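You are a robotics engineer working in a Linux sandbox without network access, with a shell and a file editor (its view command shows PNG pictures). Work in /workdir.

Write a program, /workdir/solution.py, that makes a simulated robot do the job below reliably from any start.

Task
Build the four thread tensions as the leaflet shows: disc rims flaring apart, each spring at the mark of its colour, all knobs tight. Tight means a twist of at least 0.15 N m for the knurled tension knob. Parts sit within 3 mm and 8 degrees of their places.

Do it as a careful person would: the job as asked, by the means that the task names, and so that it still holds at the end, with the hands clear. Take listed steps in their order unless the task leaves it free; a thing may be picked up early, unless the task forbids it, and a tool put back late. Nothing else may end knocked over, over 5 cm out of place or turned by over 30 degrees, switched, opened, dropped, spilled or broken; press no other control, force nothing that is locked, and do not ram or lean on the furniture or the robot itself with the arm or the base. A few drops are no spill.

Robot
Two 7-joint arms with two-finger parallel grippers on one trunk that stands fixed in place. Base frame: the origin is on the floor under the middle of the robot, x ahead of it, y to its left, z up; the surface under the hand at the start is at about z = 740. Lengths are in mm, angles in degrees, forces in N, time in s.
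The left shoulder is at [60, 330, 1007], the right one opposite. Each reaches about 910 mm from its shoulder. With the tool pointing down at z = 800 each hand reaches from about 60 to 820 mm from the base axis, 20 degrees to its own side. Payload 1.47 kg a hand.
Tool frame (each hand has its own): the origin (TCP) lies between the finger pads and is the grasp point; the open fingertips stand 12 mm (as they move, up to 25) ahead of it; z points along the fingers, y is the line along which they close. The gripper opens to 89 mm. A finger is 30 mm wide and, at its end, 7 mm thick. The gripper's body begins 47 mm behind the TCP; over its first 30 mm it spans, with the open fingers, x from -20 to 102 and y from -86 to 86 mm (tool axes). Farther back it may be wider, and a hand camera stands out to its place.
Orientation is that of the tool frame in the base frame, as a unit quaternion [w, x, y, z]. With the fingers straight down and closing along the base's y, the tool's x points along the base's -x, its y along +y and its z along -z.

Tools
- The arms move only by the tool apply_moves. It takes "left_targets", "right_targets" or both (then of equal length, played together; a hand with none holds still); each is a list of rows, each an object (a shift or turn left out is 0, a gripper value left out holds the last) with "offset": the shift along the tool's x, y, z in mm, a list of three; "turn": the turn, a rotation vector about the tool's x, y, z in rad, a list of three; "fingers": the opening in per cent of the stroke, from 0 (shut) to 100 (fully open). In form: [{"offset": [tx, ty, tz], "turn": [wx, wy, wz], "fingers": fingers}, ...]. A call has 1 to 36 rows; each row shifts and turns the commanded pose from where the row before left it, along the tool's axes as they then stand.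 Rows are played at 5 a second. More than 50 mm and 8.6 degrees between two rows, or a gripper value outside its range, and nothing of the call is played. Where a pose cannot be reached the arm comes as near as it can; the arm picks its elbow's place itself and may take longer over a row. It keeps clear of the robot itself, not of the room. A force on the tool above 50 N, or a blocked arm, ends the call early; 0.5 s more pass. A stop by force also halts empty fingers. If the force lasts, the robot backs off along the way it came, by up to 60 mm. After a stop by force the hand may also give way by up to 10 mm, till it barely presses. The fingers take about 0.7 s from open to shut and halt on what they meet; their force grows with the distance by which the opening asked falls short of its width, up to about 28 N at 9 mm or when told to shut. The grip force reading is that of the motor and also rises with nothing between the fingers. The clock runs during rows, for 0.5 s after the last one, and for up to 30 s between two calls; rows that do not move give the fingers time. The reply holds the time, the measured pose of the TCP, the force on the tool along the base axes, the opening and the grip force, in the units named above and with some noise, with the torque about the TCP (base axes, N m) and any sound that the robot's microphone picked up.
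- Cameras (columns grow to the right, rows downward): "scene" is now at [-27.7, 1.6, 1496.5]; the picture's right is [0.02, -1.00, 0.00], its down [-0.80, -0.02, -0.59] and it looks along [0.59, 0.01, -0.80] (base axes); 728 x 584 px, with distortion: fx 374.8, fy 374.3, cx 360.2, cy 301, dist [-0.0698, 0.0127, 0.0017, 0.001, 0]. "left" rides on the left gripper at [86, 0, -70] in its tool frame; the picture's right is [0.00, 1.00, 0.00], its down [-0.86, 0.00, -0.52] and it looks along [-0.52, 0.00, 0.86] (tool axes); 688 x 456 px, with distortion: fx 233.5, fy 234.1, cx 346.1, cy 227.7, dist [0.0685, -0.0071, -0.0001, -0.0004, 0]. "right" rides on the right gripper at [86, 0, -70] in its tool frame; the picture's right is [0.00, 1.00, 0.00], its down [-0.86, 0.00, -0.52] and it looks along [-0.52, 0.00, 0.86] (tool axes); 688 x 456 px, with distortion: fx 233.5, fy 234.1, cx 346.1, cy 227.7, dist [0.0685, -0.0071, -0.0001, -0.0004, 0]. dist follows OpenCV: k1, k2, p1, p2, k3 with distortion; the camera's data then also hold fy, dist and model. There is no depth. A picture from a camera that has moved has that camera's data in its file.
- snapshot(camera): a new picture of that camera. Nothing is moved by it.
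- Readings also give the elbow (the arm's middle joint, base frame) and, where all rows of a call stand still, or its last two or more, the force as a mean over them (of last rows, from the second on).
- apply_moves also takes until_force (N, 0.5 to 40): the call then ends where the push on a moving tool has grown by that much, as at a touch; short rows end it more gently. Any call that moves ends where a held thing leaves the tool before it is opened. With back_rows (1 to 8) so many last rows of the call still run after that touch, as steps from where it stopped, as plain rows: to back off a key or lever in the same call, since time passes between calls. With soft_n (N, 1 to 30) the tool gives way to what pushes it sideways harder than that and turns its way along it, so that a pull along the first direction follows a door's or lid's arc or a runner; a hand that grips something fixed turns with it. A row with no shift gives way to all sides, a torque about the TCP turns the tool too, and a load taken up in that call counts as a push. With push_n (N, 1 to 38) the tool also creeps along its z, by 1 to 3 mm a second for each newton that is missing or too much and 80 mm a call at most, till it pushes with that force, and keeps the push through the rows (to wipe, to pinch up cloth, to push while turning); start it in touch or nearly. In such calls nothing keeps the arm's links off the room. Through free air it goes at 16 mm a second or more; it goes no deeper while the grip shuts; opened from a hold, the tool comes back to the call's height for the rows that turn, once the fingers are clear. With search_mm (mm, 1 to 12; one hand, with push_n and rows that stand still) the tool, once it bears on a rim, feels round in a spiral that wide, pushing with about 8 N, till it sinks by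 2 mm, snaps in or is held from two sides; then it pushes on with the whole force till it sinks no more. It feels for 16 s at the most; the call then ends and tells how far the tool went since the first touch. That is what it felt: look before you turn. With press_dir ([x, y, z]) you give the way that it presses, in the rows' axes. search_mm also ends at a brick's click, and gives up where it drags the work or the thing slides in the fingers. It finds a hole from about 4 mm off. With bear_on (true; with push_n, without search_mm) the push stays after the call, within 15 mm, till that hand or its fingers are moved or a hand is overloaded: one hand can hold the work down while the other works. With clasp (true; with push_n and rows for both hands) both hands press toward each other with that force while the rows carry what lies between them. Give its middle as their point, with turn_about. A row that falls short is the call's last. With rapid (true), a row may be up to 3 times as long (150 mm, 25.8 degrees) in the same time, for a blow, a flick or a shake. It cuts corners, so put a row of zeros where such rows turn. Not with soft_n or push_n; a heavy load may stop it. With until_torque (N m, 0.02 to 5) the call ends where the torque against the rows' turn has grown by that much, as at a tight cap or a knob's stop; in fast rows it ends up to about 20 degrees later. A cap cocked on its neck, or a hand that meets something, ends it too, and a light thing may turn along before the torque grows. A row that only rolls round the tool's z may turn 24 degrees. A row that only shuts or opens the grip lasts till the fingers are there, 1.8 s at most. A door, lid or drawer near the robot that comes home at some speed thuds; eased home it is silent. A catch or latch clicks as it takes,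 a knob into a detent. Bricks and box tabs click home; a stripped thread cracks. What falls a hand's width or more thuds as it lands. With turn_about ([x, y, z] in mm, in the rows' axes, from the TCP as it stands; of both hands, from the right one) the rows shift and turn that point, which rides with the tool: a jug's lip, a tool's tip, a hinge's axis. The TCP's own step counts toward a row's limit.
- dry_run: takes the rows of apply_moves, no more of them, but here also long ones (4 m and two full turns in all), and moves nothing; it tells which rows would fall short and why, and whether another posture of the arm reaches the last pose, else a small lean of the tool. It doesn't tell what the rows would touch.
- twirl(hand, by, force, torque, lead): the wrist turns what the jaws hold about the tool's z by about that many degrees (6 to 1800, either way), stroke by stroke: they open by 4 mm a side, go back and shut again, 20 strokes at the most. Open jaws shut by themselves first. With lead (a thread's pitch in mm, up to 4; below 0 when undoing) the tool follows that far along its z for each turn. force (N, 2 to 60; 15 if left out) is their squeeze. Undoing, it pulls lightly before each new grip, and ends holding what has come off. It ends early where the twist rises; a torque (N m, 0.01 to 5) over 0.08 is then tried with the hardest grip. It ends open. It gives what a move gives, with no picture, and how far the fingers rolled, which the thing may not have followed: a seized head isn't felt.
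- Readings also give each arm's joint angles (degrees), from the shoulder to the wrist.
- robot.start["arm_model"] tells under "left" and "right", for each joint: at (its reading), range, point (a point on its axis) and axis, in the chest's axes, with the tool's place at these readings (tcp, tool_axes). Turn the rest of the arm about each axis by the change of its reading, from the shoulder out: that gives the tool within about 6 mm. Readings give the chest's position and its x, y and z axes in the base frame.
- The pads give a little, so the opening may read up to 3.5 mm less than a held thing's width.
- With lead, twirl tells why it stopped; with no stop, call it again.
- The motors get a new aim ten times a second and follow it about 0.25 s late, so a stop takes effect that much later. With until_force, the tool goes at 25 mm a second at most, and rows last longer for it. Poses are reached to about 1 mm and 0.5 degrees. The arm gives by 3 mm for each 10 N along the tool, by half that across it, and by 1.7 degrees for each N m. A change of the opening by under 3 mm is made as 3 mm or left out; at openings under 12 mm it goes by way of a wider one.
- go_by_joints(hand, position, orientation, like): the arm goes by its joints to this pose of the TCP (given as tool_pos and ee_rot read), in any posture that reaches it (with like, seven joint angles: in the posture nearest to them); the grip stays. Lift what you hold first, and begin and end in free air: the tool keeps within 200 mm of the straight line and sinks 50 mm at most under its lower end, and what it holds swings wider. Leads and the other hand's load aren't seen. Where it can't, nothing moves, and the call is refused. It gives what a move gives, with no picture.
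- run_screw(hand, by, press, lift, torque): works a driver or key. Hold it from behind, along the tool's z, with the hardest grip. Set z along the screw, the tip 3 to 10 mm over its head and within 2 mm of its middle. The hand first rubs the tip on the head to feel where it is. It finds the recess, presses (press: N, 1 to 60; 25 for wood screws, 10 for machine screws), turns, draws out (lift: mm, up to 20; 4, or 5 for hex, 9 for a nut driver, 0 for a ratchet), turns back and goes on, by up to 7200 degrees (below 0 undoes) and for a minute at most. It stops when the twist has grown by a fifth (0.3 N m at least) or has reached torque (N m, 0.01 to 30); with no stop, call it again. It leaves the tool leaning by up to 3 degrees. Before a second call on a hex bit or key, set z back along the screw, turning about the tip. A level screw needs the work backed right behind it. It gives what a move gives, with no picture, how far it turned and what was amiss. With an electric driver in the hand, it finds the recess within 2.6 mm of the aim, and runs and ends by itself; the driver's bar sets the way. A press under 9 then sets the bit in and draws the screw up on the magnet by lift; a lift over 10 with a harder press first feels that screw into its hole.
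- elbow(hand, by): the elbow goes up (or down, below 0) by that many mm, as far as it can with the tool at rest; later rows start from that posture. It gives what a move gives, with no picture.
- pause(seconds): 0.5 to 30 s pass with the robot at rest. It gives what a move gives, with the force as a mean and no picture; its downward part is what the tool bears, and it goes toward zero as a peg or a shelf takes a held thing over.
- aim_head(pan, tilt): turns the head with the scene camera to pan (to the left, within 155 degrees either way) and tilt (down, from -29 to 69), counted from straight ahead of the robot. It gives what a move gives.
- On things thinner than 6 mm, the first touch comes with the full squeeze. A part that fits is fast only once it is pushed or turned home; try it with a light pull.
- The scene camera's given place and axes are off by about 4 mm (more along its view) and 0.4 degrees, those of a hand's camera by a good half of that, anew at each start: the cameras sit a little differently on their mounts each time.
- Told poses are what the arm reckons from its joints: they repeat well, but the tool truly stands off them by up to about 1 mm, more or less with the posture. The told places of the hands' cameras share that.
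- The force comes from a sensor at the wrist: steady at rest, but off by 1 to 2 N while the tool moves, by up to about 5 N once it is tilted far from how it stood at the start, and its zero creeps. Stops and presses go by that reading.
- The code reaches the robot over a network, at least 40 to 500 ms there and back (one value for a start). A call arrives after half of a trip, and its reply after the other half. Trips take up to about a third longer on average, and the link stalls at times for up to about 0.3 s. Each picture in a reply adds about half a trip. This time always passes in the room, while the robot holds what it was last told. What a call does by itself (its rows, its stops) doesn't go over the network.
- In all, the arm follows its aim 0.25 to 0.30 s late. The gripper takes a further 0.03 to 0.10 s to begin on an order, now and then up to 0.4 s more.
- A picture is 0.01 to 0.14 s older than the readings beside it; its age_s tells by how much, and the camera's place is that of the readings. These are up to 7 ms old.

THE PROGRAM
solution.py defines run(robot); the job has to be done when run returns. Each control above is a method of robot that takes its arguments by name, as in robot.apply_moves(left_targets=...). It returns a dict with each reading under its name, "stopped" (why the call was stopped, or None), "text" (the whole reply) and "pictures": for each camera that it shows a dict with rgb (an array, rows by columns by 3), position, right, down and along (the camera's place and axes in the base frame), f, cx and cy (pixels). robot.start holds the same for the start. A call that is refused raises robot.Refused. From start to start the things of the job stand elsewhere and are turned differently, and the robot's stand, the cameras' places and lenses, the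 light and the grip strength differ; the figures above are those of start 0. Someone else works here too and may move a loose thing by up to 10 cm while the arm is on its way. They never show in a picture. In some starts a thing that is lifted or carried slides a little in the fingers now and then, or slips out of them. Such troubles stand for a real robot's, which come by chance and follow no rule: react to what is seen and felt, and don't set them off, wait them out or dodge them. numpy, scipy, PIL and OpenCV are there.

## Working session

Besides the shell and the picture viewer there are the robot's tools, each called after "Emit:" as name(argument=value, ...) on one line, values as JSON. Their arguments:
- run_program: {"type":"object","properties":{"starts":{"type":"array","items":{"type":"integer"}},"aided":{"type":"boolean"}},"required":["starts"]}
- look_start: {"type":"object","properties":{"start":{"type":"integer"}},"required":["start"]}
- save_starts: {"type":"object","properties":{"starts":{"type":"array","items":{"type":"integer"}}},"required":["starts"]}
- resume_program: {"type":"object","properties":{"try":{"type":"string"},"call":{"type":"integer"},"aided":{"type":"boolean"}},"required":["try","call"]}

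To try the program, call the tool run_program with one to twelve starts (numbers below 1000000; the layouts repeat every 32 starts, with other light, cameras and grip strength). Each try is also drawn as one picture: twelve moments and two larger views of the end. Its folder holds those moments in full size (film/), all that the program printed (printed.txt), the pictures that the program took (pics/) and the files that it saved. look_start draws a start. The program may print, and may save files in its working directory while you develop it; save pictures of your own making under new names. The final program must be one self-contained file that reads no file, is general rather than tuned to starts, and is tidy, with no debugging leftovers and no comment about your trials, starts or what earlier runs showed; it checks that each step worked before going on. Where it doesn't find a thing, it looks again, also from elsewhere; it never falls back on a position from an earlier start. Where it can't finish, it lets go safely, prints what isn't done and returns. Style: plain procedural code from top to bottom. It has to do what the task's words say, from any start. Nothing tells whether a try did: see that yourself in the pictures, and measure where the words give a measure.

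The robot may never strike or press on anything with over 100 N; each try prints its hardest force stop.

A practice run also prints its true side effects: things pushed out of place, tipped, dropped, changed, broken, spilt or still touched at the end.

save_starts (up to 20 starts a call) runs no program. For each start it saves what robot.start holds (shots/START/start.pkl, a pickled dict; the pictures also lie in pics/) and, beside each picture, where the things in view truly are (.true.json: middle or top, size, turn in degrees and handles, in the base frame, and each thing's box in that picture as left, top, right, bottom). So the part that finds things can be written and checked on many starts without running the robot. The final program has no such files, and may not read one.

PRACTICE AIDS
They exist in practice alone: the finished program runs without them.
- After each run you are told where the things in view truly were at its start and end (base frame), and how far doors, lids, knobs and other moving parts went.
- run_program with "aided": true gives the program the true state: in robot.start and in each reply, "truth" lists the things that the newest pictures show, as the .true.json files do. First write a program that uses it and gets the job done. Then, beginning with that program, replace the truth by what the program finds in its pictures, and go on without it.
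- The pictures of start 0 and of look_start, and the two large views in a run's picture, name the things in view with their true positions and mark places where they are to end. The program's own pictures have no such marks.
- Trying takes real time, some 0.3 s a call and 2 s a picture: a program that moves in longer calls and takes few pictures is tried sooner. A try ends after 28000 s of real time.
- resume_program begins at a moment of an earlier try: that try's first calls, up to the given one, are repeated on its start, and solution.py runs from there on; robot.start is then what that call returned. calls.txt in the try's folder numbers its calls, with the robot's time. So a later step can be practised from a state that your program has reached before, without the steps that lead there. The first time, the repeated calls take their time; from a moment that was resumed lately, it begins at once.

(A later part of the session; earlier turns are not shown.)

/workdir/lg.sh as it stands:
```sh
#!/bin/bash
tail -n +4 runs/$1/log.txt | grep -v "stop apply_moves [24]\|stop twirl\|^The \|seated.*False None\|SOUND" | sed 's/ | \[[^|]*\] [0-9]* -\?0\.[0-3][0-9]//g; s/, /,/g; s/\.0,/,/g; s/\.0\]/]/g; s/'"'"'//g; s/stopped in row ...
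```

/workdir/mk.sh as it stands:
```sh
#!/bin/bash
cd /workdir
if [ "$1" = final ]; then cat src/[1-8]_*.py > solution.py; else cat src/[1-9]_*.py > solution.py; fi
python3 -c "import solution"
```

Emit:
run_program(starts=[29,30,31], aided=true)

```text
start 29: the program ran to its end; ended at 3210 s after 1478 calls; force stops 0; side effects: none; picture: runs/019_start29/film.png
truly, at the start (base frame, mm): spacer bush middle [435.0, -77.0, 748.0], turned -21.0 degrees; steel tension disc middle [646.0, -33.0, 778.0], turned -88.0 degrees; brass tension disc middle [710.0, -30.0, 778.0], turned -88.0 degrees; tension spring middle [667.0, 127.0, 752.0], turned -49.0 degrees; spacer bush middle [368.0, 49.0, 748.0], turned 15.0 degrees; steel tension disc middle [649.0, -97.0, 778.0], turned -88.0 degrees; brass tension disc middle [713.0, -94.0, 778.0], turned -88.0 degrees; tension spring middle [620.0, 55.0, 752.0], turned -49.0 degrees; spacer bush middle [349.0, 226.0, 748.0], turned -136.0 degrees; steel tension disc middle [652.0, -161.0, 778.0], turned -88.0 degrees; brass tension disc middle [716.0, -158.0, 778.0], turned -88.0 degrees; tension spring middle [572.0, 75.0, 752.0], turned -84.0 degrees; spacer bush middle [394.0, -24.0, 748.0], turned -149.0 degrees; steel tension disc middle [654.0, -225.0, 778.0], turned -88.0 degrees; brass tension disc middle [718.0, -222.0, 778.0], turned -88.0 degrees; tension spring middle [497.0, 121.0, 752.0], turned 90.0 degrees
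truly, at the end (base frame, mm): brass tension disc middle [540.0, -12.0, 780.0], turned -96.0 degrees; tension spring middle [541.0, -12.0, 794.0], turned 13.0 degrees; brass tension disc middle [602.0, -39.0, 746.0], turned -76.0 degrees; tension spring middle [627.0, 41.0, 748.0], turned 30.0 degrees; spacer bush middle [540.0, -197.0, 766.0], turned -74.0 degrees; steel tension disc middle [540.0, -74.0, 776.0], turned 23.0 degrees; brass tension disc middle [718.0, -158.0, 778.0], turned -87.0 degrees; tension spring middle [572.0, 75.0, 752.0], turned -84.0 degrees; steel tension disc middle [540.0, -136.0, 776.0], turned -148.0 degrees; brass tension disc middle [722.0, -221.0, 778.0], turned -87.0 degrees; tension spring middle [497.0, 121.0, 752.0], turned 90.0 degrees; knurled tension knob middle [540.0, -12.0, 816.0], turned 92.0 degrees; knurled tension knob middle [527.0, -356.0, 750.0], turned 177.0 degrees; knurled tension knob middle [621.0, -301.0, 750.0], turned -13.0 degrees; knurled tension knob middle [480.0, -387.0, 750.0], turned 4.0 degrees; chain divider middle [520.0, 250.0, 755.0], turned -98.0 degrees
The bush is not in the fingers; looking for it.
The steel is not in the fingers; looking for it.
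The steel is not in the fingers; looking for it.
The steel is not in the fingers; looking for it.
The steel is not in the fingers; looking for it.
The steel is not in the fingers; looking for it.
The brass is not in the fingers; looking for it.
The spring is not in the fingers; looking for it.
The knob is not in the fingers; looking for it.
The bush is not in the fingers; looking for it.
The bush is not in the fingers; looking for it.
The bush is not in the fingers; looking for it.
The steel is not in the fingers; looking for it.
The steel is not in the fingers; looking for it.
The steel is not in the fingers; looking for it.
The steel is not in the fingers; looking for it.
The steel is not in the fingers; looking for it.
The steel is not in the fingers; looking for it.
The steel is not in the fingers; looking for it.
The steel is not in the fingers; looking for it.
The steel is not in the fingers; looking for it.
The steel is not in the fingers; looking for it.
GYM failed [3203] 3 steel no steel for the blue stud is to be found within reach
GYM bush133 steel424 brass116 spring136 knob305 bush189 bush135 bush139 steel167 steel896

start 30: the program ran to its end; ended at 2643 s after 1325 calls; force stops 0; side effects: none; picture: runs/019_start30/film.png
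truly, at the start (base frame, mm): spacer bush middle [666.0, 249.0, 748.0], turned -11.0 degrees; steel tension disc middle [640.0, -18.0, 778.0], turned -82.0 degrees; brass tension disc middle [704.0, -9.0, 778.0], turned -82.0 degrees; tension spring middle [654.0, 160.0, 752.0], turned 174.0 degrees; spacer bush middle [735.0, 80.0, 748.0], turned -159.0 degrees; steel tension disc middle [649.0, -81.0, 778.0], turned -82.0 degrees; brass tension disc middle [712.0, -72.0, 778.0], turned -82.0 degrees; tension spring middle [664.0, 80.0, 752.0], turned 177.0 degrees; spacer bush middle [810.0, 262.0, 748.0], turned -142.0 degrees; steel tension disc middle [657.0, -144.0, 778.0], turned -82.0 degrees; brass tension disc middle [721.0, -136.0, 778.0], turned -82.0 degrees; tension spring middle [577.0, 194.0, 752.0], turned 26.0 degrees; spacer bush middle [414.0, -100.0, 748.0], turned -169.0 degrees; steel tension disc middle [666.0, -208.0, 778.0], turned -82.0 degrees; brass tension disc middle [729.0, -199.0, 778.0], turned -82.0 degrees; tension spring middle [499.0, 223.0, 752.0], turned 55.0 degrees
truly, at the end (base frame, mm): steel tension disc middle [540.0, -86.0, 776.0], turned -92.0 degrees; brass tension disc middle [664.0, 43.0, 742.0], turned -117.0 degrees; tension spring middle [540.0, 38.0, 794.0], turned -64.0 degrees; spacer bush middle [540.0, -86.0, 766.0], turned -166.0 degrees; steel tension disc middle [540.0, 39.0, 776.0], turned -101.0 degrees; brass tension disc middle [540.0, 38.0, 780.0], turned -74.0 degrees; tension spring middle [664.0, 80.0, 752.0], turned 177.0 degrees; spacer bush middle [821.0, 347.0, 753.0], turned 175.0 degrees; steel tension disc middle [540.0, -24.0, 776.0], turned -84.0 degrees; brass tension disc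 middle [721.0, -136.0, 778.0], turned -82.0 degrees; tension spring middle [577.0, 194.0, 752.0], turned 26.0 degrees; spacer bush middle [540.0, 38.0, 766.0], turned -108.0 degrees; steel tension disc middle [666.0, -207.0, 778.0], turned -82.0 degrees; brass tension disc middle [729.0, -199.0, 778.0], turned -82.0 degrees; tension spring middle [499.0, 223.0, 752.0], turned 55.0 degrees; knurled tension knob middle [540.0, 38.0, 816.0], turned 178.0 degrees
The bush is not in the fingers; looking for it.
The steel is not in the fingers; looking for it.
The brass is not in the fingers; looking for it.
The spring is not in the fingers; looking for it.
The knob is not in the fingers; looking for it.
The bush is not in the fingers; looking for it.
The bush is not in the fingers; looking for it.
The bush is not in the fingers; looking for it.
The bush is not in the fingers; looking for it.
GYM failed [2110] 3 bush no bush for the blue stud is to be found within reach
The steel is not in the fingers; looking for it.
The steel is not in the fingers; looking for it.
The steel is not in the fingers; looking for it.
The steel is not in the fingers; looking for it.
The steel is not in the fingers; looking for it.
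GYM bush110 steel262 brass85 spring209 knob366 bush112 bush103 steel293 steel214

start 31: the program ran to its end; ended at 2580 s after 1247 calls; force stops 0; side effects: none; picture: runs/019_start31/film.png
truly, at the start (base frame, mm): spacer bush middle [773.0, 253.0, 748.0], turned 33.0 degrees; steel tension disc middle [657.0, -1.0, 778.0], turned -87.0 degrees; brass tension disc middle [720.0, 2.0, 778.0], turned -87.0 degrees; tension spring middle [723.0, 137.0, 752.0], turned -30.0 degrees; spacer bush middle [550.0, 187.0, 748.0], turned -52.0 degrees; steel tension disc middle [660.0, -65.0, 778.0], turned -87.0 degrees; brass tension disc middle [723.0, -62.0, 778.0], turned -87.0 degrees; tension spring middle [712.0, 77.0, 752.0], turned -88.0 degrees; spacer bush middle [473.0, 288.0, 748.0], turned 92.0 degrees; steel tension disc middle [663.0, -128.0, 778.0], turned -87.0 degrees; brass tension disc middle [726.0, -125.0, 778.0], turned -87.0 degrees; tension spring middle [677.0, 218.0, 752.0], turned 3.0 degrees; spacer bush middle [462.0, 21.0, 748.0], turned 59.0 degrees; steel tension disc middle [666.0, -192.0, 778.0], turned -87.0 degrees; brass tension disc middle [729.0, -189.0, 778.0], turned -87.0 degrees; tension spring middle [518.0, 145.0, 752.0], turned -115.0 degrees
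truly, at the end (base frame, mm): spacer bush middle [540.0, -86.0, 766.0], turned 8.0 degrees; brass tension disc middle [540.0, 39.0, 780.0], turned -6.0 degrees; spacer bush middle [541.0, -148.0, 766.0], turned 31.0 degrees; steel tension disc middle [540.0, -24.0, 776.0], turned -37.0 degrees; brass tension disc middle [728.0, -62.0, 778.0], turned -86.0 degrees; tension spring middle [712.0, 77.0, 752.0], turned -88.0 degrees; steel tension disc middle [540.0, -86.0, 776.0], turned -37.0 degrees; brass tension disc middle [734.0, -125.0, 778.0], turned -109.0 degrees; tension spring middle [677.0, 218.0, 752.0], turned 3.0 degrees; steel tension disc middle [540.0, -148.0, 776.0], turned 158.0 degrees; brass tension disc middle [738.0, -190.0, 778.0], turned -87.0 degrees; tension spring middle [518.0, 145.0, 752.0], turned -115.0 degrees; knurled tension knob middle [540.0, 38.0, 816.0], turned 96.0 degrees; knurled tension knob middle [499.0, -314.0, 750.0], turned 22.0 degrees; knurled tension knob middle [530.0, -252.0, 750.0], turned 177.0 degrees; knurled tension knob middle [638.0, -263.0, 750.0], turned -85.0 degrees
The bush is not in the fingers; looking for it.
The steel is not in the fingers; looking for it.
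The brass is not in the fingers; looking for it.
The spring is not in the fingers; looking for it.
The knob is not in the fingers; looking for it.
The bush is not in the fingers; looking for it.
The bush is not in the fingers; looking for it.
The bush is not in the fingers; looking for it.
The bush is not in the fingers; looking for it.
The steel is not in the fingers; looking for it.
The steel is not in the fingers; looking for it.
The steel is not in the fingers; looking for it.
The steel is not in the fingers; looking for it.
The steel is not in the fingers; looking for it.
The steel is not in the fingers; looking for it.
The steel is not in the fingers; looking for it.
The steel is not in the fingers; looking for it.
GYM bush98 steel181 brass108 spring194 knob474 bush108 bush237 bush125 steel132 steel412 steel421
```

```bash
cd /workdir && ./lg.sh 019_start29 190 | grep -v "^  close\|^  hold.*lean 0\|^  take" | head -150
```

```text
[93] == choose bush 0 ([393,-22.5,740],lean,0,left,tilt,24,cost,1.3,w,20,yaws,[-47,-35],)
  DROP [400.7,-8.9,901.3]
  [146] strays p022 [466,-6,901] 160 [393,-25,748] 0 1.63 T[0,-0.3,-0] 0 | [487,-30,751] 89 0.52 | [496,-80,756] 89 0.46
  [172] strays p025 [393,-25,740] 30 [393,-25,748] 0 1.51 T[-0.1,-0.2,0.1] 0
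[172] == choose bush 0 ([392.9,-25.2,740],lean,0,left,tilt,24,cost,1.5,w,20,yaws,[-62,-35],)
  thread True [538.8,-11.4,805.3] [-0.5,0,0]
  seated p027_is_seated_bush True ([540,-12,766],0)
[226] == choose steel 0 ([649,-96,776],lean,0,left,tilt,24,cost,2.2,w,34,yaws,[-36,-20],)
  DROP [573.2,-54.1,891.9]
  seated p029_is_seated_steel False ([559,-48,760],0)
  [275] strays p032 [507,-1,892] 160 [559,-48,760] 1 0.54 T[-0.1,-0.1,-0] 0
  [295] strays p035 [559,-48,758] 30 [559,-48,760] 1 0.62 T[-0.2,-0.1,0.2] 0
[295] == choose steel 0 ([558.8,-48.1,758],lean,0,right,tilt,0,cost,33.6,w,34,yaws,[74],RESCUE)
    stop apply_moves None stopped in row 1 (right hand): the held thing left the tool; [560.6,-52.3,783.2] [1,0.5,0.6]
  SHUT 25.2 34.0
  seated p035_views_of_right False ([559,-48,760],0)
  [340] strays p038 [561,-52,860] 160 [599,-49,746] 17 0.68 T[-0.1,0.2,1.3] 11
  [369] strays p041 [598,-49,744] 30 [599,-49,746] 16 0.67 T[-0.1,0.1,1.1] 11
[369] == choose steel 0 ([598.4,-48.9,744.7],lean,16,right,tilt,-12,cost,30.4,w,34,yaws,[1],RESCUE)
  SHUT 26.0 34.0
    off right [603.9,-48.3,860] [-1.3,-0.6,-4.4] [-0,0.5,0] stretch 593.0 [23,43,3,71,3,76,24] []
  [416] strays p044 [603,-49,856] 160 [599,-48,746] 17 0.67 T[-0,-0.3,1.3] 11
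  [448] strays p047 [598,-48,744] 30 [599,-48,746] 15 0.67 T[0,-0.5,0.8] 11
[448] == choose steel 0 ([598.5,-48.4,744.3],lean,15,right,tilt,-12,cost,37.1,w,34,yaws,[-5],RESCUE)
    stop apply_moves None stopped in row 1 (right hand): the held thing left the tool; [601.3,-47.8,773.1] [1.1,1,1.8]
  SHUT 15.1 34.0
  [494] strays p050 [601,-48,861] 160 [602,-40,746] 15 0.68 T[-0.3,0.1,0.7] 11
  [529] strays p053 [601,-40,744] 30 [602,-40,746] 15 0.68 T[-0.3,0.2,0.7] 11
[529] == choose steel 0 ([601.2,-39.8,744.3],lean,15,right,tilt,24,cost,36.8,w,34,yaws,[-1],RESCUE)
  SHUT 25.2 34.0
  [575] strays p056 [596,-40,859] 160 [604,-40,742] 0 0.66 T[-0.2,0.1,-0.3] 0
  [594] strays p059 [604,-40,740] 30 [604,-40,742] 0 0.65 T[-0.1,0.1,-0.4] 0
[594] == choose steel 0 ([646,-32,776],lean,0,left,tilt,24,cost,2.2,w,34,yaws,[-32,-20],)
  thread True [538.8,-11.3,805.6] [-0.1,-0.2,0.2]
  seated p062_is_seated_steel True ([540,-12,776],0)
[650] == choose brass 0 ([711.5,-93.5,776],lean,0,right,tilt,34,cost,3.4,w,34,yaws,[20,19],)
  DROP [600.7,-40.8,896.1]
  [700] strays p067 [566,-23,896] 160 
[700] == choose brass 0 ([708.5,-29,776],lean,0,right,tilt,34,cost,3.4,w,34,yaws,[25,19],)
  feel brass 2.5
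  thread True [541.2,-11.7,806.3] [-2.6,-0.1,0]
  seated p071_is_seated_brass True ([540,-12,780],0)
[767] == choose yellow 0 ([520.5,253.5,740],lean,0,right,tilt,24,cost,0.2,w,15,yaws,[52,19],)
[778] == choose yellow 0 ([668,128.5,740],lean,0,left,tilt,24,cost,0.2,w,15,yaws,[-18,-20],)
  DROP [605.8,73.3,896.9]
  [828] strays p077 [557,18,898] 160 [609,81,753] 0 1.54 T[-1,1,0.6] 0
  [854] strays p080 [609,81,741] 30 [609,81,752] 0 1.61 T[-0.9,0.7,0.5] 0
[854] == choose yellow 0 ([609.1,80.7,740],lean,0,left,tilt,24,cost,4.2,w,15,yaws,[-54,-20],)
  thread True [539.6,-11.3,805.7] [-0.3,-0.1,0.3]
  seated p082_is_seated_yellow True ([541,-12,794],0)
[903] == choose knob 0 ([420.5,-214,740],lean,0,left,tilt,0,cost,0.3,w,27.4,yaws,[-56,-20],)
  DROP [520.6,-51.9,891.8]
  [958] strays p088 [534,-29,892] 160 [519,-49,768] 0 1.47 | [594,-54,754] 90 -1.05 | [640,45,751] 0 -1.11
  [993] strays p091 [519,-49,758] 30 [519,-49,768] 0 1.44
[993] == choose knob 0 ([519.4,-49.3,758],lean,0,left,tilt,0,cost,10.7,w,27.4,yaws,[-85,-20],)
    stop apply_moves None stopped in row 3 (left hand): it sank and bears again,or is [539.8,-11.5,848.6] [0.5,-0.2,0.5]
  feel knob 5.0
  thread True [539,-11.4,813.5] [0.5,-0.2,0.5]
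  seated p093_is_seated_knob True None
[1208] == choose bush 1 ([367,50.5,740],lean,0,right,tilt,24,cost,3,w,20,yaws,[51,58],)
  DROP [356.8,37.1,897.6]
  [1256] strays p097 [412,-1,898] 160 [368,34,748] 0 1.71 T[0.3,-0.3,0.3] 0 | [554,-17,787] 90 0.41
  [1292] strays p100 [368,34,740] 30 [367,35,748] 0 1.60 T[-0.7,0.7,0.4] 0
[1292] == choose bush 1 ([367.3,34.7,740],lean,0,right,tilt,24,cost,3.1,w,20,yaws,[35,58],)
  feel bush 3.5
  feel bush 3.4
  feel bush 3.1
  thread True [540.3,-75.3,806.4] [-0.1,0.7,-0.2]
  seated p105_is_seated_bush True ([540,-74,766],0)
[1397] == choose bush 2 ([433.5,-76.5,740],lean,0,left,tilt,24,cost,2.2,w,20,yaws,[-47,-59],)
  DROP [438.9,-73.9,909.6]
  [1452] strays p109 [494,-106,909] 160 [437,-81,748] 0 1.64 T[0.5,-0.2,-0.1] 0 | [548,-3,795] 90 0.45 | [592,-6,750] 89 0.41
  [1480] strays p112 [437,-81,740] 30 [437,-81,748] 0 1.51 T[0.4,-0.1,-0.1] 0
[1480] == choose bush 2 ([437.4,-81.1,740],lean,0,left,tilt,24,cost,2.3,w,20,yaws,[-62,-59],)
  thread True [538.6,-134.8,805.7] [-0.1,0.3,0.3]
  seated p114_is_seated_bush True ([540,-136,766],0)
[1532] == choose bush 3 ([347.5,228,740],lean,0,right,tilt,24,cost,3.1,w,20,yaws,[63,-30],)
  DROP [439.8,7.6,903.9]
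  [1582] strays p118 [452,-21,904] 160 [446,8,748] 0 1.63 T[-0.2,0.2,-0] 180 | [550,-6,768] 90 0.48 T[9.7,6,1.9] 0 | [589,-26,760] 47 0.43
  [1621] strays p121 [446,8,740] 30 [445,9,748] 0 1.60 T[-1.2,1.1,0.4] 180
[1621] == choose bush 3 ([444.8,9.1,740],lean,0,left,tilt,24,cost,2.2,w,20,yaws,[-40,-18],)
  thread True [539.2,-196.6,805.9] [-0.3,0.4,0.2]
  seated p123_is_seated_bush True ([540,-197,766],180)
[1671] == choose steel 1 ([652,-160,776],lean,0,right,tilt,24,cost,3.9,w,34,yaws,[16,58],)
  DROP [650,-170.3,868.4]
  [1720] strays p127 [628,-153,868] 160 [666,-200,753] 177 1.03 T[-0,0.5,0.6] 180
  [1742] strays p130 [666,-201,755] 30 [666,-201,752] 180 1.07 T[-0.2,0.3,0.3] 180
[1742] == choose steel 1 ([665.8,-200.7,754],lean,180,right,tilt,0,cost,50.2,w,34,yaws,[87],RESCUE)
  hold p131_right_disc_steel [-8.3,0.6,22.6] lean 180.0 (err,[-0.4,-0.4,0.2],tilt,179) 0.1340000033378601
  hand_over left [0.2,0,18.8] [-0,0,-1] 33.3
  thread True [538.9,-73.1,805.1] [-0.3,0.7,0.7]
  seated p134_is_seated_steel True ([540,-74,776],0)
[1838] == choose steel 2 ([654,-224.5,776],lean,0,right,tilt,24,cost,3.7,w,34,yaws,[10,52],)
[1854] == choose steel 2 None
[1862] survey [-1.9,2.8,-2.2] knob(478,-388)0.68 knob(526,-356)0.67 knob(619,-300)0.61 brass(715,-158)0.84 brass(716,-222)0.80 yellow(581,254)0.85 yellow(641,254)0.82 yellow(600,-46)0.61 gre
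[1862] == choose steel 2 None
  [1882] strays p139 [680,-180,740] 160 [641,-254,752] 177 0.94 T[0.6,-0.5,-0.1] 180
  [1908] strays p142 [641,-255,754] 30 [641,-254,753] 180 1.01 T[0.6,-0.4,0.5] 180
[1908] == choose steel 2 ([640.6,-254.4,751.3],lean,180,right,tilt,0,cost,35.2,w,34,yaws,[52],RESCUE)
  DROP [583.5,-201,886.3]
  [1957] strays p146 [536,-144,887] 160 [617,-172,749] 24 0.75 T[0.2,-0.1,0.6] 23
  [1988] strays p149 [618,-172,747] 30 [617,-172,749] 29 0.70 T[0.5,-0.3,1.5] 23
[1988] == choose steel 2 ([618.4,-172.4,748.3],lean,29,right,tilt,24,cost,32.7,w,34,yaws,[-1],RESCUE)
    stop apply_moves None stopped in row 1 (right hand): the held thing left the tool; [612,-170.5,774.7] [-0.2,0.9,1]
  SHUT 25.2 34.0
  [2034] strays p152 [612,-171,860] 160 [619,-174,749] 28 0.71 T[0.5,-0.3,1.2] 23
  [2066] strays p155 [619,-174,747] 30 [619,-174,749] 29 0.72 T[0.7,-0.1,1.4] 23
[2066] == choose steel 2 ([619.6,-174.1,748.2],lean,29,right,tilt,24,cost,42.4,w,34,yaws,[-4],RESCUE)
    stop apply_moves None stopped in row 1 (right hand): the held thing left the tool; [609.1,-171.6,772.9] [-0.3,0.9,2]
  SHUT 24.7 34.0
  [2110] strays p158 [609,-172,859] 160 [618,-178,749] 28 0.71 T[0.4,0.4,1.3] 22
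  [2143] strays p161 [619,-178,748] 30 [618,-178,749] 28 0.71 T[0.3,0.3,1.1] 22
[2143] == choose steel 2 ([619.3,-177.7,747.8],lean,28,right,tilt,12,cost,51.4,w,34,yaws,[-2],RESCUE)
    stop apply_moves None stopped in row 1 (right hand): the held thing left the tool; [619.1,-177.9,775.8] [0.2,0.5,0]
  SHUT 25.2 34.0
  [2189] strays p164 [619,-177,860] 160 [618,-178,749] 26 0.72 T[0.2,-0.5,0.7] 22
  [2222] strays p167 [619,-179,747] 30 [618,-178,749] 28 0.72 T[0.5,-0.4,1.3] 22
[2222] == choose steel 2 ([619.4,-178.5,748.1],lean,28,right,tilt,24,cost,40.7,w,34,yaws,[-2],RESCUE)
  SHUT 25.5 34.0
  [2268] strays p170 [614,-178,856] 160 [619,-181,749] 27 0.71 T[-0.2,-0.8,0.9] 22
  [2305] strays p173 [620,-181,747] 30 [619,-181,749] 26 0.72 T[-0.1,-0.6,0.8] 22
[2305] == choose steel 2 ([619.8,-180.7,747.5],lean,26,right,tilt,36,cost,64,w,34,yaws,[-6],RESCUE)
  SHUT 24.4 34.0
  [2350] strays p176 [614,-180,859] 160 [616,-181,748] 22 0.72 T[0,0.2,0.8] 19
  [2378] strays p179 [617,-181,746] 30 [616,-181,748] 23 0.73 T[0.2,-0,1] 19
[2378] == choose steel 2 ([617,-181.1,746.5],lean,23,right,tilt,24,cost,50.8,w,34,yaws,[-9],RESCUE)
  SHUT 23.1 34.0
    off right [610.3,-176.7,860] [-0.2,-3.2,-5.3] [0.1,-0,0] stretch 413.0 [31,17,-15,124,-20,18,44] []
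  [2423] strays p182 [610,-180,855] 160 [616,-183,748] 22 0.73 T[0.2,-0.1,-0.3] 20
  [2453] strays p185 [617,-183,746] 30 [616,-183,748] 23 0.71 T[0.1,-0.3,0.1] 20
[2453] == choose steel 2 ([616.9,-183.4,746.7],lean,23,right,tilt,24,cost,79.5,w,34,yaws,[-10],RESCUE)
  SHUT 22.1 34.0
    off right [607.4,-179,860] [0.4,-3.6,-5] [0,0,0] stretch 410.0 [34,17,-18,125,-19,18,45] []
  [2499] strays p188 [608,-183,855] 160 [617,-187,749] 25 0.72 T[0.3,-0.2,0.6] 20
  [2525] strays p191 [618,-187,747] 30 [617,-187,748] 24 0.72 T[-0,-0.2,0.1] 20
[2525] == choose steel 2 ([617.8,-187.3,746.8],lean,24,right,tilt,24,cost,58.7,w,34,yaws,[-7],RESCUE)
    stop apply_moves None stopped in row 1 (right hand): the held thing left the tool; [612,-185.4,774.4] [-0.5,-0.3,2.2]
  SHUT 22.4 34.0
  [2572] strays p194 [612,-185,860] 160 [617,-194,748] 24 0.73 T[0.4,0.2,1.3] 19
  [2606] strays p197 [618,-194,746] 30 [617,-194,748] 22 0.71 T[0.1,-0,0.8] 19
[2606] == choose steel 2 ([617.8,-194,746.2],lean,22,right,tilt,0,cost,41.3,w,34,yaws,[0],RESCUE)
  hold p198_right_disc_steel [7.3,0.6,17.9] lean 4.2 (err,[1.1,-0.9,1.6],tilt,2) 0.008999999612569809
  hand_over left [0.1,-0,14.2] [0,0,1] 33.3
    SWING refused left [500,0,915] [0,-0,0] 499.0 [-59,59,79,124,55,40,-130]
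  hold p199_right_disc_steel [-1.9,0.1,14.2] lean 179.8 (err,[-2.3,0.4,-0.8],tilt,178) 0.11500000208616257
  hand_over right [0.8,-0,18.7] [-0,0,-1] 33.5
  thread True [540.7,-136.5,804.6] [0.3,0.4,0.4]
  seated p202_is_seated_steel True ([540,-136,776],0)
[2734] == choose steel 3 None
[2742] survey [-2,2.9,-2.2] knob(478,-388)0.68 knob(526,-356)0.67 knob(619,-300)0.61 brass(721,-222)0.81 brass(718,-157)0.80 yellow(581,254)0.86 yellow(641,254)0.82 yellow(600,-46)0.59 green
```

```bash
cd /workdir && ./lg.sh 019_start30 170 | grep -v "^  close.*True\|^  hold.*lean 0\|^  take" | sed -n '/choose bush 1/,/choose steel 1/p' | head -70
```

```text
[1119] == choose bush 1 ([668,251,740],lean,0,left,tilt,12,cost,3.5,w,20,yaws,[-7,-66],)
  DROP [552.2,-24.3,908.6]
  [1164] strays p087 [516,-105,908] 160 [605,-58,748] 1 1.38 T[0.2,0.3,-0.3] 180
  [1185] strays p090 [605,-58,740] 30 [605,-57,748] 0 1.23 T[0.3,0.6,0] 180
[1185] == choose bush 1 ([605.3,-57.4,740],lean,0,right,tilt,12,cost,5.2,w,20,yaws,[12,63],)
  thread True [539.2,-22.9,803.9] [-0.1,0.4,-0.1]
  seated p092_is_seated_bush True ([540,-24,766],180)
[1230] == choose bush 2 ([812.5,264.5,740],lean,0,left,tilt,24,cost,2.6,w,20,yaws,[-5,-26],)
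  DROP [810.8,260.8,910.4]
  [1279] strays p096 [778,219,911] 160 [823,344,751] 89 0.47 T[2.3,-3.2,-2.3] 89
[1279] == choose bush 2 ([736.5,81.5,740],lean,0,left,tilt,24,cost,2.6,w,20,yaws,[-20,-26],)
  thread True [540.8,-86,805.8] [-1.1,0.3,0.5]
  seated p099_is_seated_bush True ([540,-86,766],0)
[1334] == choose bush 3 ([528.5,403,740],lean,0,left,tilt,12,cost,12.6,w,20,yaws,[9,-45],)
  close p100_close_look_bush False [528.5,403,740] None
[1342] == choose bush 3 ([549.5,523.5,740],lean,0,left,tilt,24,cost,14.1,w,20,yaws,[52,-30],)
  close p101_close_look_bush False [549.5,523.5,740] None
[1351] == choose bush 3 ([549.5,481.5,740],lean,0,left,tilt,24,cost,12.6,w,20,yaws,[17,-30],)
    stop apply_moves 5   [542,471.1,803.9] [2.7,0.6,-0.6]
  [1389] strays p106 [541,472,860] 160 [573,477,750] 90 1.04 | [548,477,751] 91 0.98 | [521,553,760] 93 0.89
  [1414] strays p109 [565,477,750] 30 [573,477,750] 90 0.98 | [545,477,750] 90 0.97
  [1432] strays p112 [540,478,751] 30 [548,477,751] 90 1.00 | [520,489,761] 90 0.85
[1432] == choose bush 3 ([627.5,423,740],lean,0,left,tilt,12,cost,3.6,w,20,yaws,[9,-45],)
  close p113_close_look_bush False [627.5,423,740] None
[1447] == choose bush 3 ([630.5,505.5,740],lean,0,left,tilt,24,cost,6.7,w,20,yaws,[62,-60],)
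  close p114_close_look_bush False [630.5,505.5,740] None
[1455] == choose bush 3 ([627.5,472,740],lean,0,left,tilt,24,cost,2.8,w,20,yaws,[-1,-30],)
  close p115_close_look_bush False [627.5,472,740] None
[1464] == choose bush 3 None
[1469] survey [8.2,1.1,-0.9] knob(393,-254)0.86 knob(490,-282)0.75 knob(648,-315)0.68 brass(728,-199)0.78 brass(719,-136)0.77 steel(657,-144)0.87 steel(642,-16)0.85 steel
[1469] == choose bush 3 ([549.5,480.5,740],lean,0,left,tilt,24,cost,12.6,w,20,yaws,[17,-30],)
    stop apply_moves 5   [540.3,471.5,803.2] [1.7,0.6,0.4]
  [1506] strays p121 [538,471,860] 160 [548,477,751] 90 1.00 | [573,472,750] 89 0.93 | [575,586,751] 90 0.91
  [1533] strays p124 [540,478,751] 30 [547,477,750] 89 1.05 | [520,489,761] 90 0.90
  [1552] strays p127 [565,472,750] 30 [573,477,750] 90 0.98 | [545,477,750] 90 0.97
[1552] == choose bush 3 None
[1563] survey [8.1,1.2,-0.9] knob(393,-254)0.86 knob(490,-282)0.75 knob(648,-315)0.68 brass(719,-135)0.75 brass(728,-200)0.75 steel(657,-144)0.86 steel(642,-16)0.85 steel
[1563] == choose bush 3 None
  [1581] strays p131 [500,360,740] 160 [519,429,766] 99 0.89 | [575,469,751] 90 0.81 | [518,488,768] 80 0.80
  [1611] strays p134 [527,429,767] 30 [546,418,757] 90 0.84 | [521,434,758] 90 0.81 | [540,434,786] 90 0.60
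  [1632] strays p137 [583,469,751] 30 [573,477,750] 91 0.92 | [603,479,760] 89 0.62 | [602,451,760] 90 0.61
  [1656] strays p140 [680,360,740] 160 [547,446,760] 48 0.57 | [601,398,751] 86 0.54 | [601,456,751] 90 0.49
  [1686] strays p143 [320,360,740] 160 [195,383,752] 59 0.74 | [195,347,752] 59 0.73
  [1713] strays p146 [202,383,748] 30 [190,392,750] 84 0.46 | [190,362,750] 87 0.40
  [1732] strays p149 [202,347,748] 30 [191,330,751] 77 0.32
  [1750] strays p152 [500,180,740] 160 
  [1766] strays p155 [680,180,740] 160 [828,144,825] 90 0.38
  [1788] strays p158 [320,180,740] 160 [196,121,752] 57 0.58
  [1815] strays p161 [500,0,740] 160 [576,43,756] 89 0.37
  [1838] strays p164 [680,0,740] 160 [809,-33,787] 90 0.63 | [808,-53,785] 47 0.59 | [811,1,794] 89 0.54
  [1868] strays p167 [320,0,740] 160 [196,8,752] 53 0.73 | [196,-2,752] 53 0.72
  [1900] strays p170 [202,8,748] 30 
  [1922] strays p173 [202,-2,748] 30 
  [1939] strays p176 [500,-180,740] 160 [499,-269,753] 54 0.54
  [1964] strays p179 [680,-180,740] 160 [656,-302,752] 48 0.62 | [556,-106,787] 90 0.58 | [824,-150,815] 3 0.47
  [1990] strays p182 [320,-180,740] 160 [189,-123,750] 90 0.34
  [2011] strays p185 [500,-360,740] 160 [402,-264,752] 47 0.83
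  [2037] strays p188 [405,-269,747] 30 
  [2057] strays p191 [680,-360,740] 160 [801,-272,759] 89 0.67
  [2088] strays p194 [801,-280,759] 30 [804,-270,765] 86 0.33
  [2110] strays p197 [320,-360,740] 160 [457,-359,791] 90 0.35
[2110] == choose bush 3 None
GYM failed [2110] 3 bush no bush for the blue stud is to be found within reach
[2129] == choose steel 1 ([657,-143.5,776],lean,0,right,tilt,24,cost,4.1,w,34,yaws,[17,63],)
```

```bash
cd /workdir && ./lg.sh 019_start31 150 | grep -v "^  close.*True\|^  hold.*lean 0\|^  take\|strays\|seated" | sed -n '/choose knob 0/,$p' | head -90
```

```text
[664] == choose knob 0 ([363.5,-121,740],lean,0,left,tilt,0,cost,0.1,w,27.4,yaws,[-56,-16],)
  DROP [362.3,-125.7,863.6]
[740] == choose knob 0 ([466.4,-62.8,760],lean,180,left,tilt,48,cost,57.9,w,27.4,yaws,[-29],RESCUE)
  set_down [412.9,8.6,769.6] tilt -24 lean 108.3
[832] == choose knob 0 ([414.5,9.4,753.6],lean,90,right,tilt,-24,cost,32.1,w,27.4,yaws,[141],RESCUE)
    SWING refused right [405,39,915] [1,-64,1] 314.0 [65,8,-10,118,-26,59,-70]
  set_down [405,39.4,764.6] tilt 64 lean 2.3
[932] == choose knob 0 ([416.4,39.9,740],lean,0,left,tilt,0,cost,0.1,w,27.4,yaws,[-39,-16],)
    stop apply_moves None stopped in row 3 (left hand): it sank and bears again,or is [539.1,38.1,843.9] [0.9,-1.1,0.6]
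  feel knob 4.9
  thread True [539.8,37.7,813.7] [0.9,-1.1,0.6]
[1138] == choose bush 1 ([550.5,188,740],lean,0,right,tilt,24,cost,3.1,w,20,yaws,[47,62],)
  DROP [549.4,38,905.6]
[1187] == choose bush 1 ([473,289.5,740],lean,0,right,tilt,24,cost,3.2,w,20,yaws,[41,62],)
  thread True [539.7,-24.2,805.5] [-0.6,0.5,0.8]
[1246] == choose bush 2 ([526.5,400.5,740],lean,0,left,tilt,24,cost,12,w,20,yaws,[-6,-26],)
  close p092_close_look_bush False [526.5,400.5,740] None
[1258] == choose bush 2 ([629,422,740],lean,0,left,tilt,34,cost,16,w,20,yaws,[39,-11],)
  close p093_close_look_bush False [629,422,740] None
[1267] == choose bush 2 ([628,499.5,740],lean,0,left,tilt,24,cost,12.7,w,20,yaws,[2,-26],)
  close p094_close_look_bush False [628,499.5,740] None
[1276] == choose bush 2 ([547.5,476.5,740],lean,0,left,tilt,24,cost,11.6,w,20,yaws,[17,-26],)
  close p095_close_look_bush False [547.5,476.5,740] None
[1281] == choose bush 2 None
[1286] survey [-6.4,6.8,-5.3] knob(528,-254)0.67 knob(637,-266)0.64 knob(496,-317)0.60 brass(724,-62)0.89 brass(728,-128)0.88 brass(730,-192)0.84 stee
[1286] == choose bush 2 ([774,444,740],lean,0,left,tilt,24,cost,4.6,w,20,yaws,[9,-26],)
  SHUT 24.8 20.0
    stop go_by_joints None stopped (left hand): the held thing left the tool; the comma [620.7,440.2,912.5] [0.4,-0.3,-0.2]
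    SWING refused left [620,437,915] [2,-12,-101] 464.0 [4,11,-16,120,13,29,-24]
[1356] == choose bush 2 ([740.4,437.9,750],lean,90,left,tilt,12,cost,56.2,w,20,yaws,[5],RESCUE)
  DROP [747.8,445.8,869.6]
[1434] == choose bush 2 ([764.5,438.4,740],lean,0,left,tilt,24,cost,2.7,w,20,yaws,[-6,-26],)
  thread True [540.3,-86.4,805] [0.6,-0.9,0.1]
[1482] == choose bush 3 ([758,49,740],lean,0,right,tilt,34,cost,6.4,w,20,yaws,[29,51],)
  DROP [655.9,-31,888.6]
[1555] == choose bush 3 ([657.6,-30.8,750],lean,0,left,tilt,12,cost,8.4,w,20,yaws,[269,-45],)
  thread True [539.2,-148.2,803.9] [0.9,-0.6,-0.1]
[1608] == choose steel 1 ([666.5,-194.5,776],lean,0,right,tilt,24,cost,4.1,w,34,yaws,[13,62],)
  DROP [666.1,-187.1,900.5]
[1689] == choose steel 1 ([660.5,-66.5,776],lean,0,right,tilt,24,cost,4.1,w,34,yaws,[24,62],)
  thread True [540.4,-24,805] [-0.3,0.5,0.1]
[1740] == choose steel 2 ([687.7,-88.1,754],lean,180,right,tilt,0,cost,46.3,w,34,yaws,[6],RESCUE)
  SHUT 25.1 34.0
[1817] == choose steel 2 ([688.9,-93,754],lean,180,right,tilt,0,cost,50.3,w,34,yaws,[6],RESCUE)
  SHUT 24.8 34.0
[1900] == choose steel 2 ([688.4,-85.3,754],lean,180,right,tilt,0,cost,36.6,w,34,yaws,[-9],RESCUE)
  DROP [673.6,-83.8,879.1]
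[1975] == choose steel 2 ([681.1,-86.1,754],lean,180,right,tilt,12,cost,46.3,w,34,yaws,[-24],RESCUE)
  SHUT 24.4 34.0
    off right [674.9,-82.5,860] [-0.5,-0.3,-4.7] [0,-0,-0.1] stretch 558.0 [24,38,0,85,-12,49,55] []
[2051] == choose steel 2 ([682.9,-81.4,754],lean,180,right,tilt,0,cost,37.2,w,34,yaws,[-23],RESCUE)
  hold p156_right_disc_steel [7.9,0.5,19.6] lean 176.0 (err,[0.8,-0.2,0.9],tilt,180) 0.1550000011920929
  hand_over left [0.2,0,18] [-0,0,-1] 33.3
  feel steel 1.0
  thread True [540.4,-87.1,806.8] [3,-1.4,0.9]
[2152] == choose steel 3 None
[2158] survey [-6.4,6.9,-5.4] knob(528,-254)0.67 knob(637,-266)0.64 knob(496,-317)0.60 brass(726,-128)0.90 brass(724,-64)0.88 brass(730,-192)0.84 stee
[2158] == choose steel 3 ([679,-142,776],lean,0,right,tilt,24,cost,6.2,w,34,yaws,[-13,51],)
  close p164_close_look_steel False [712.8,-138.2,776] (err,[12.8,6.8],tilt,180)
[2181] == choose steel 3 None
[2187] survey [-6.4,6.6,-5.2] knob(528,-254)0.67 knob(637,-266)0.64 knob(496,-317)0.59 brass(726,-128)0.90 brass(724,-64)0.90 brass(730,-193)0.85 stee
[2187] == choose steel 3 ([679.5,-142,776],lean,0,right,tilt,24,cost,6.2,w,34,yaws,[-13,51],)
[2224] == choose steel 3 ([707.5,-137.5,776],lean,0,right,tilt,12,cost,12.4,w,34,yaws,[32,-24],)
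  SHUT 28.4 34.0
[2294] == choose steel 3 None
[2305] survey [-6.5,6.8,-5.3] knob(528,-254)0.67 knob(637,-266)0.64 knob(496,-317)0.59 brass(728,-64)0.86 brass(734,-128)0.85 brass(739,-193)0.84 stee
[2305] == choose steel 3 ([684.5,-143,776],lean,0,right,tilt,24,cost,6.2,w,34,yaws,[-13,51],)
  close p178_close_look_steel False [684.5,-143,776] (err,[-21.5,3],tilt,180)
[2312] == choose steel 3 None
[2318] survey [-6.5,6.9,-5.4] knob(528,-254)0.67 knob(637,-266)0.64 knob(496,-317)0.60 brass(728,-63)0.88 brass(740,-192)0.85 brass(734,-128)0.83 yell
[2318] == choose steel 3 None
[2373] == choose steel 3 ([705.8,-146.3,754],lean,180,right,tilt,0,cost,36,w,34,yaws,[16],RESCUE)
  DROP [533.5,-145.7,909.5]
[2456] == choose steel 3 ([473.5,-66.7,740],lean,0,right,tilt,0,cost,41.2,w,34,yaws,[2],RESCUE)
  SHUT 26.1 34.0
[2527] == choose steel 3 ([474.1,-66.5,740],lean,0,right,tilt,0,cost,43.2,w,34,yaws,[-13],RESCUE)
  thread True [540.2,-148.5,804.2] [-1.1,0.2,0.4]
GYM bush98 steel181 brass108 spring194 knob474 bush108 bush237 bush125 steel132 steel412 steel421
```

```bash
cd /workdir && ./mk.sh && cp -r src src_bak_019
```

```text
(no output)
```

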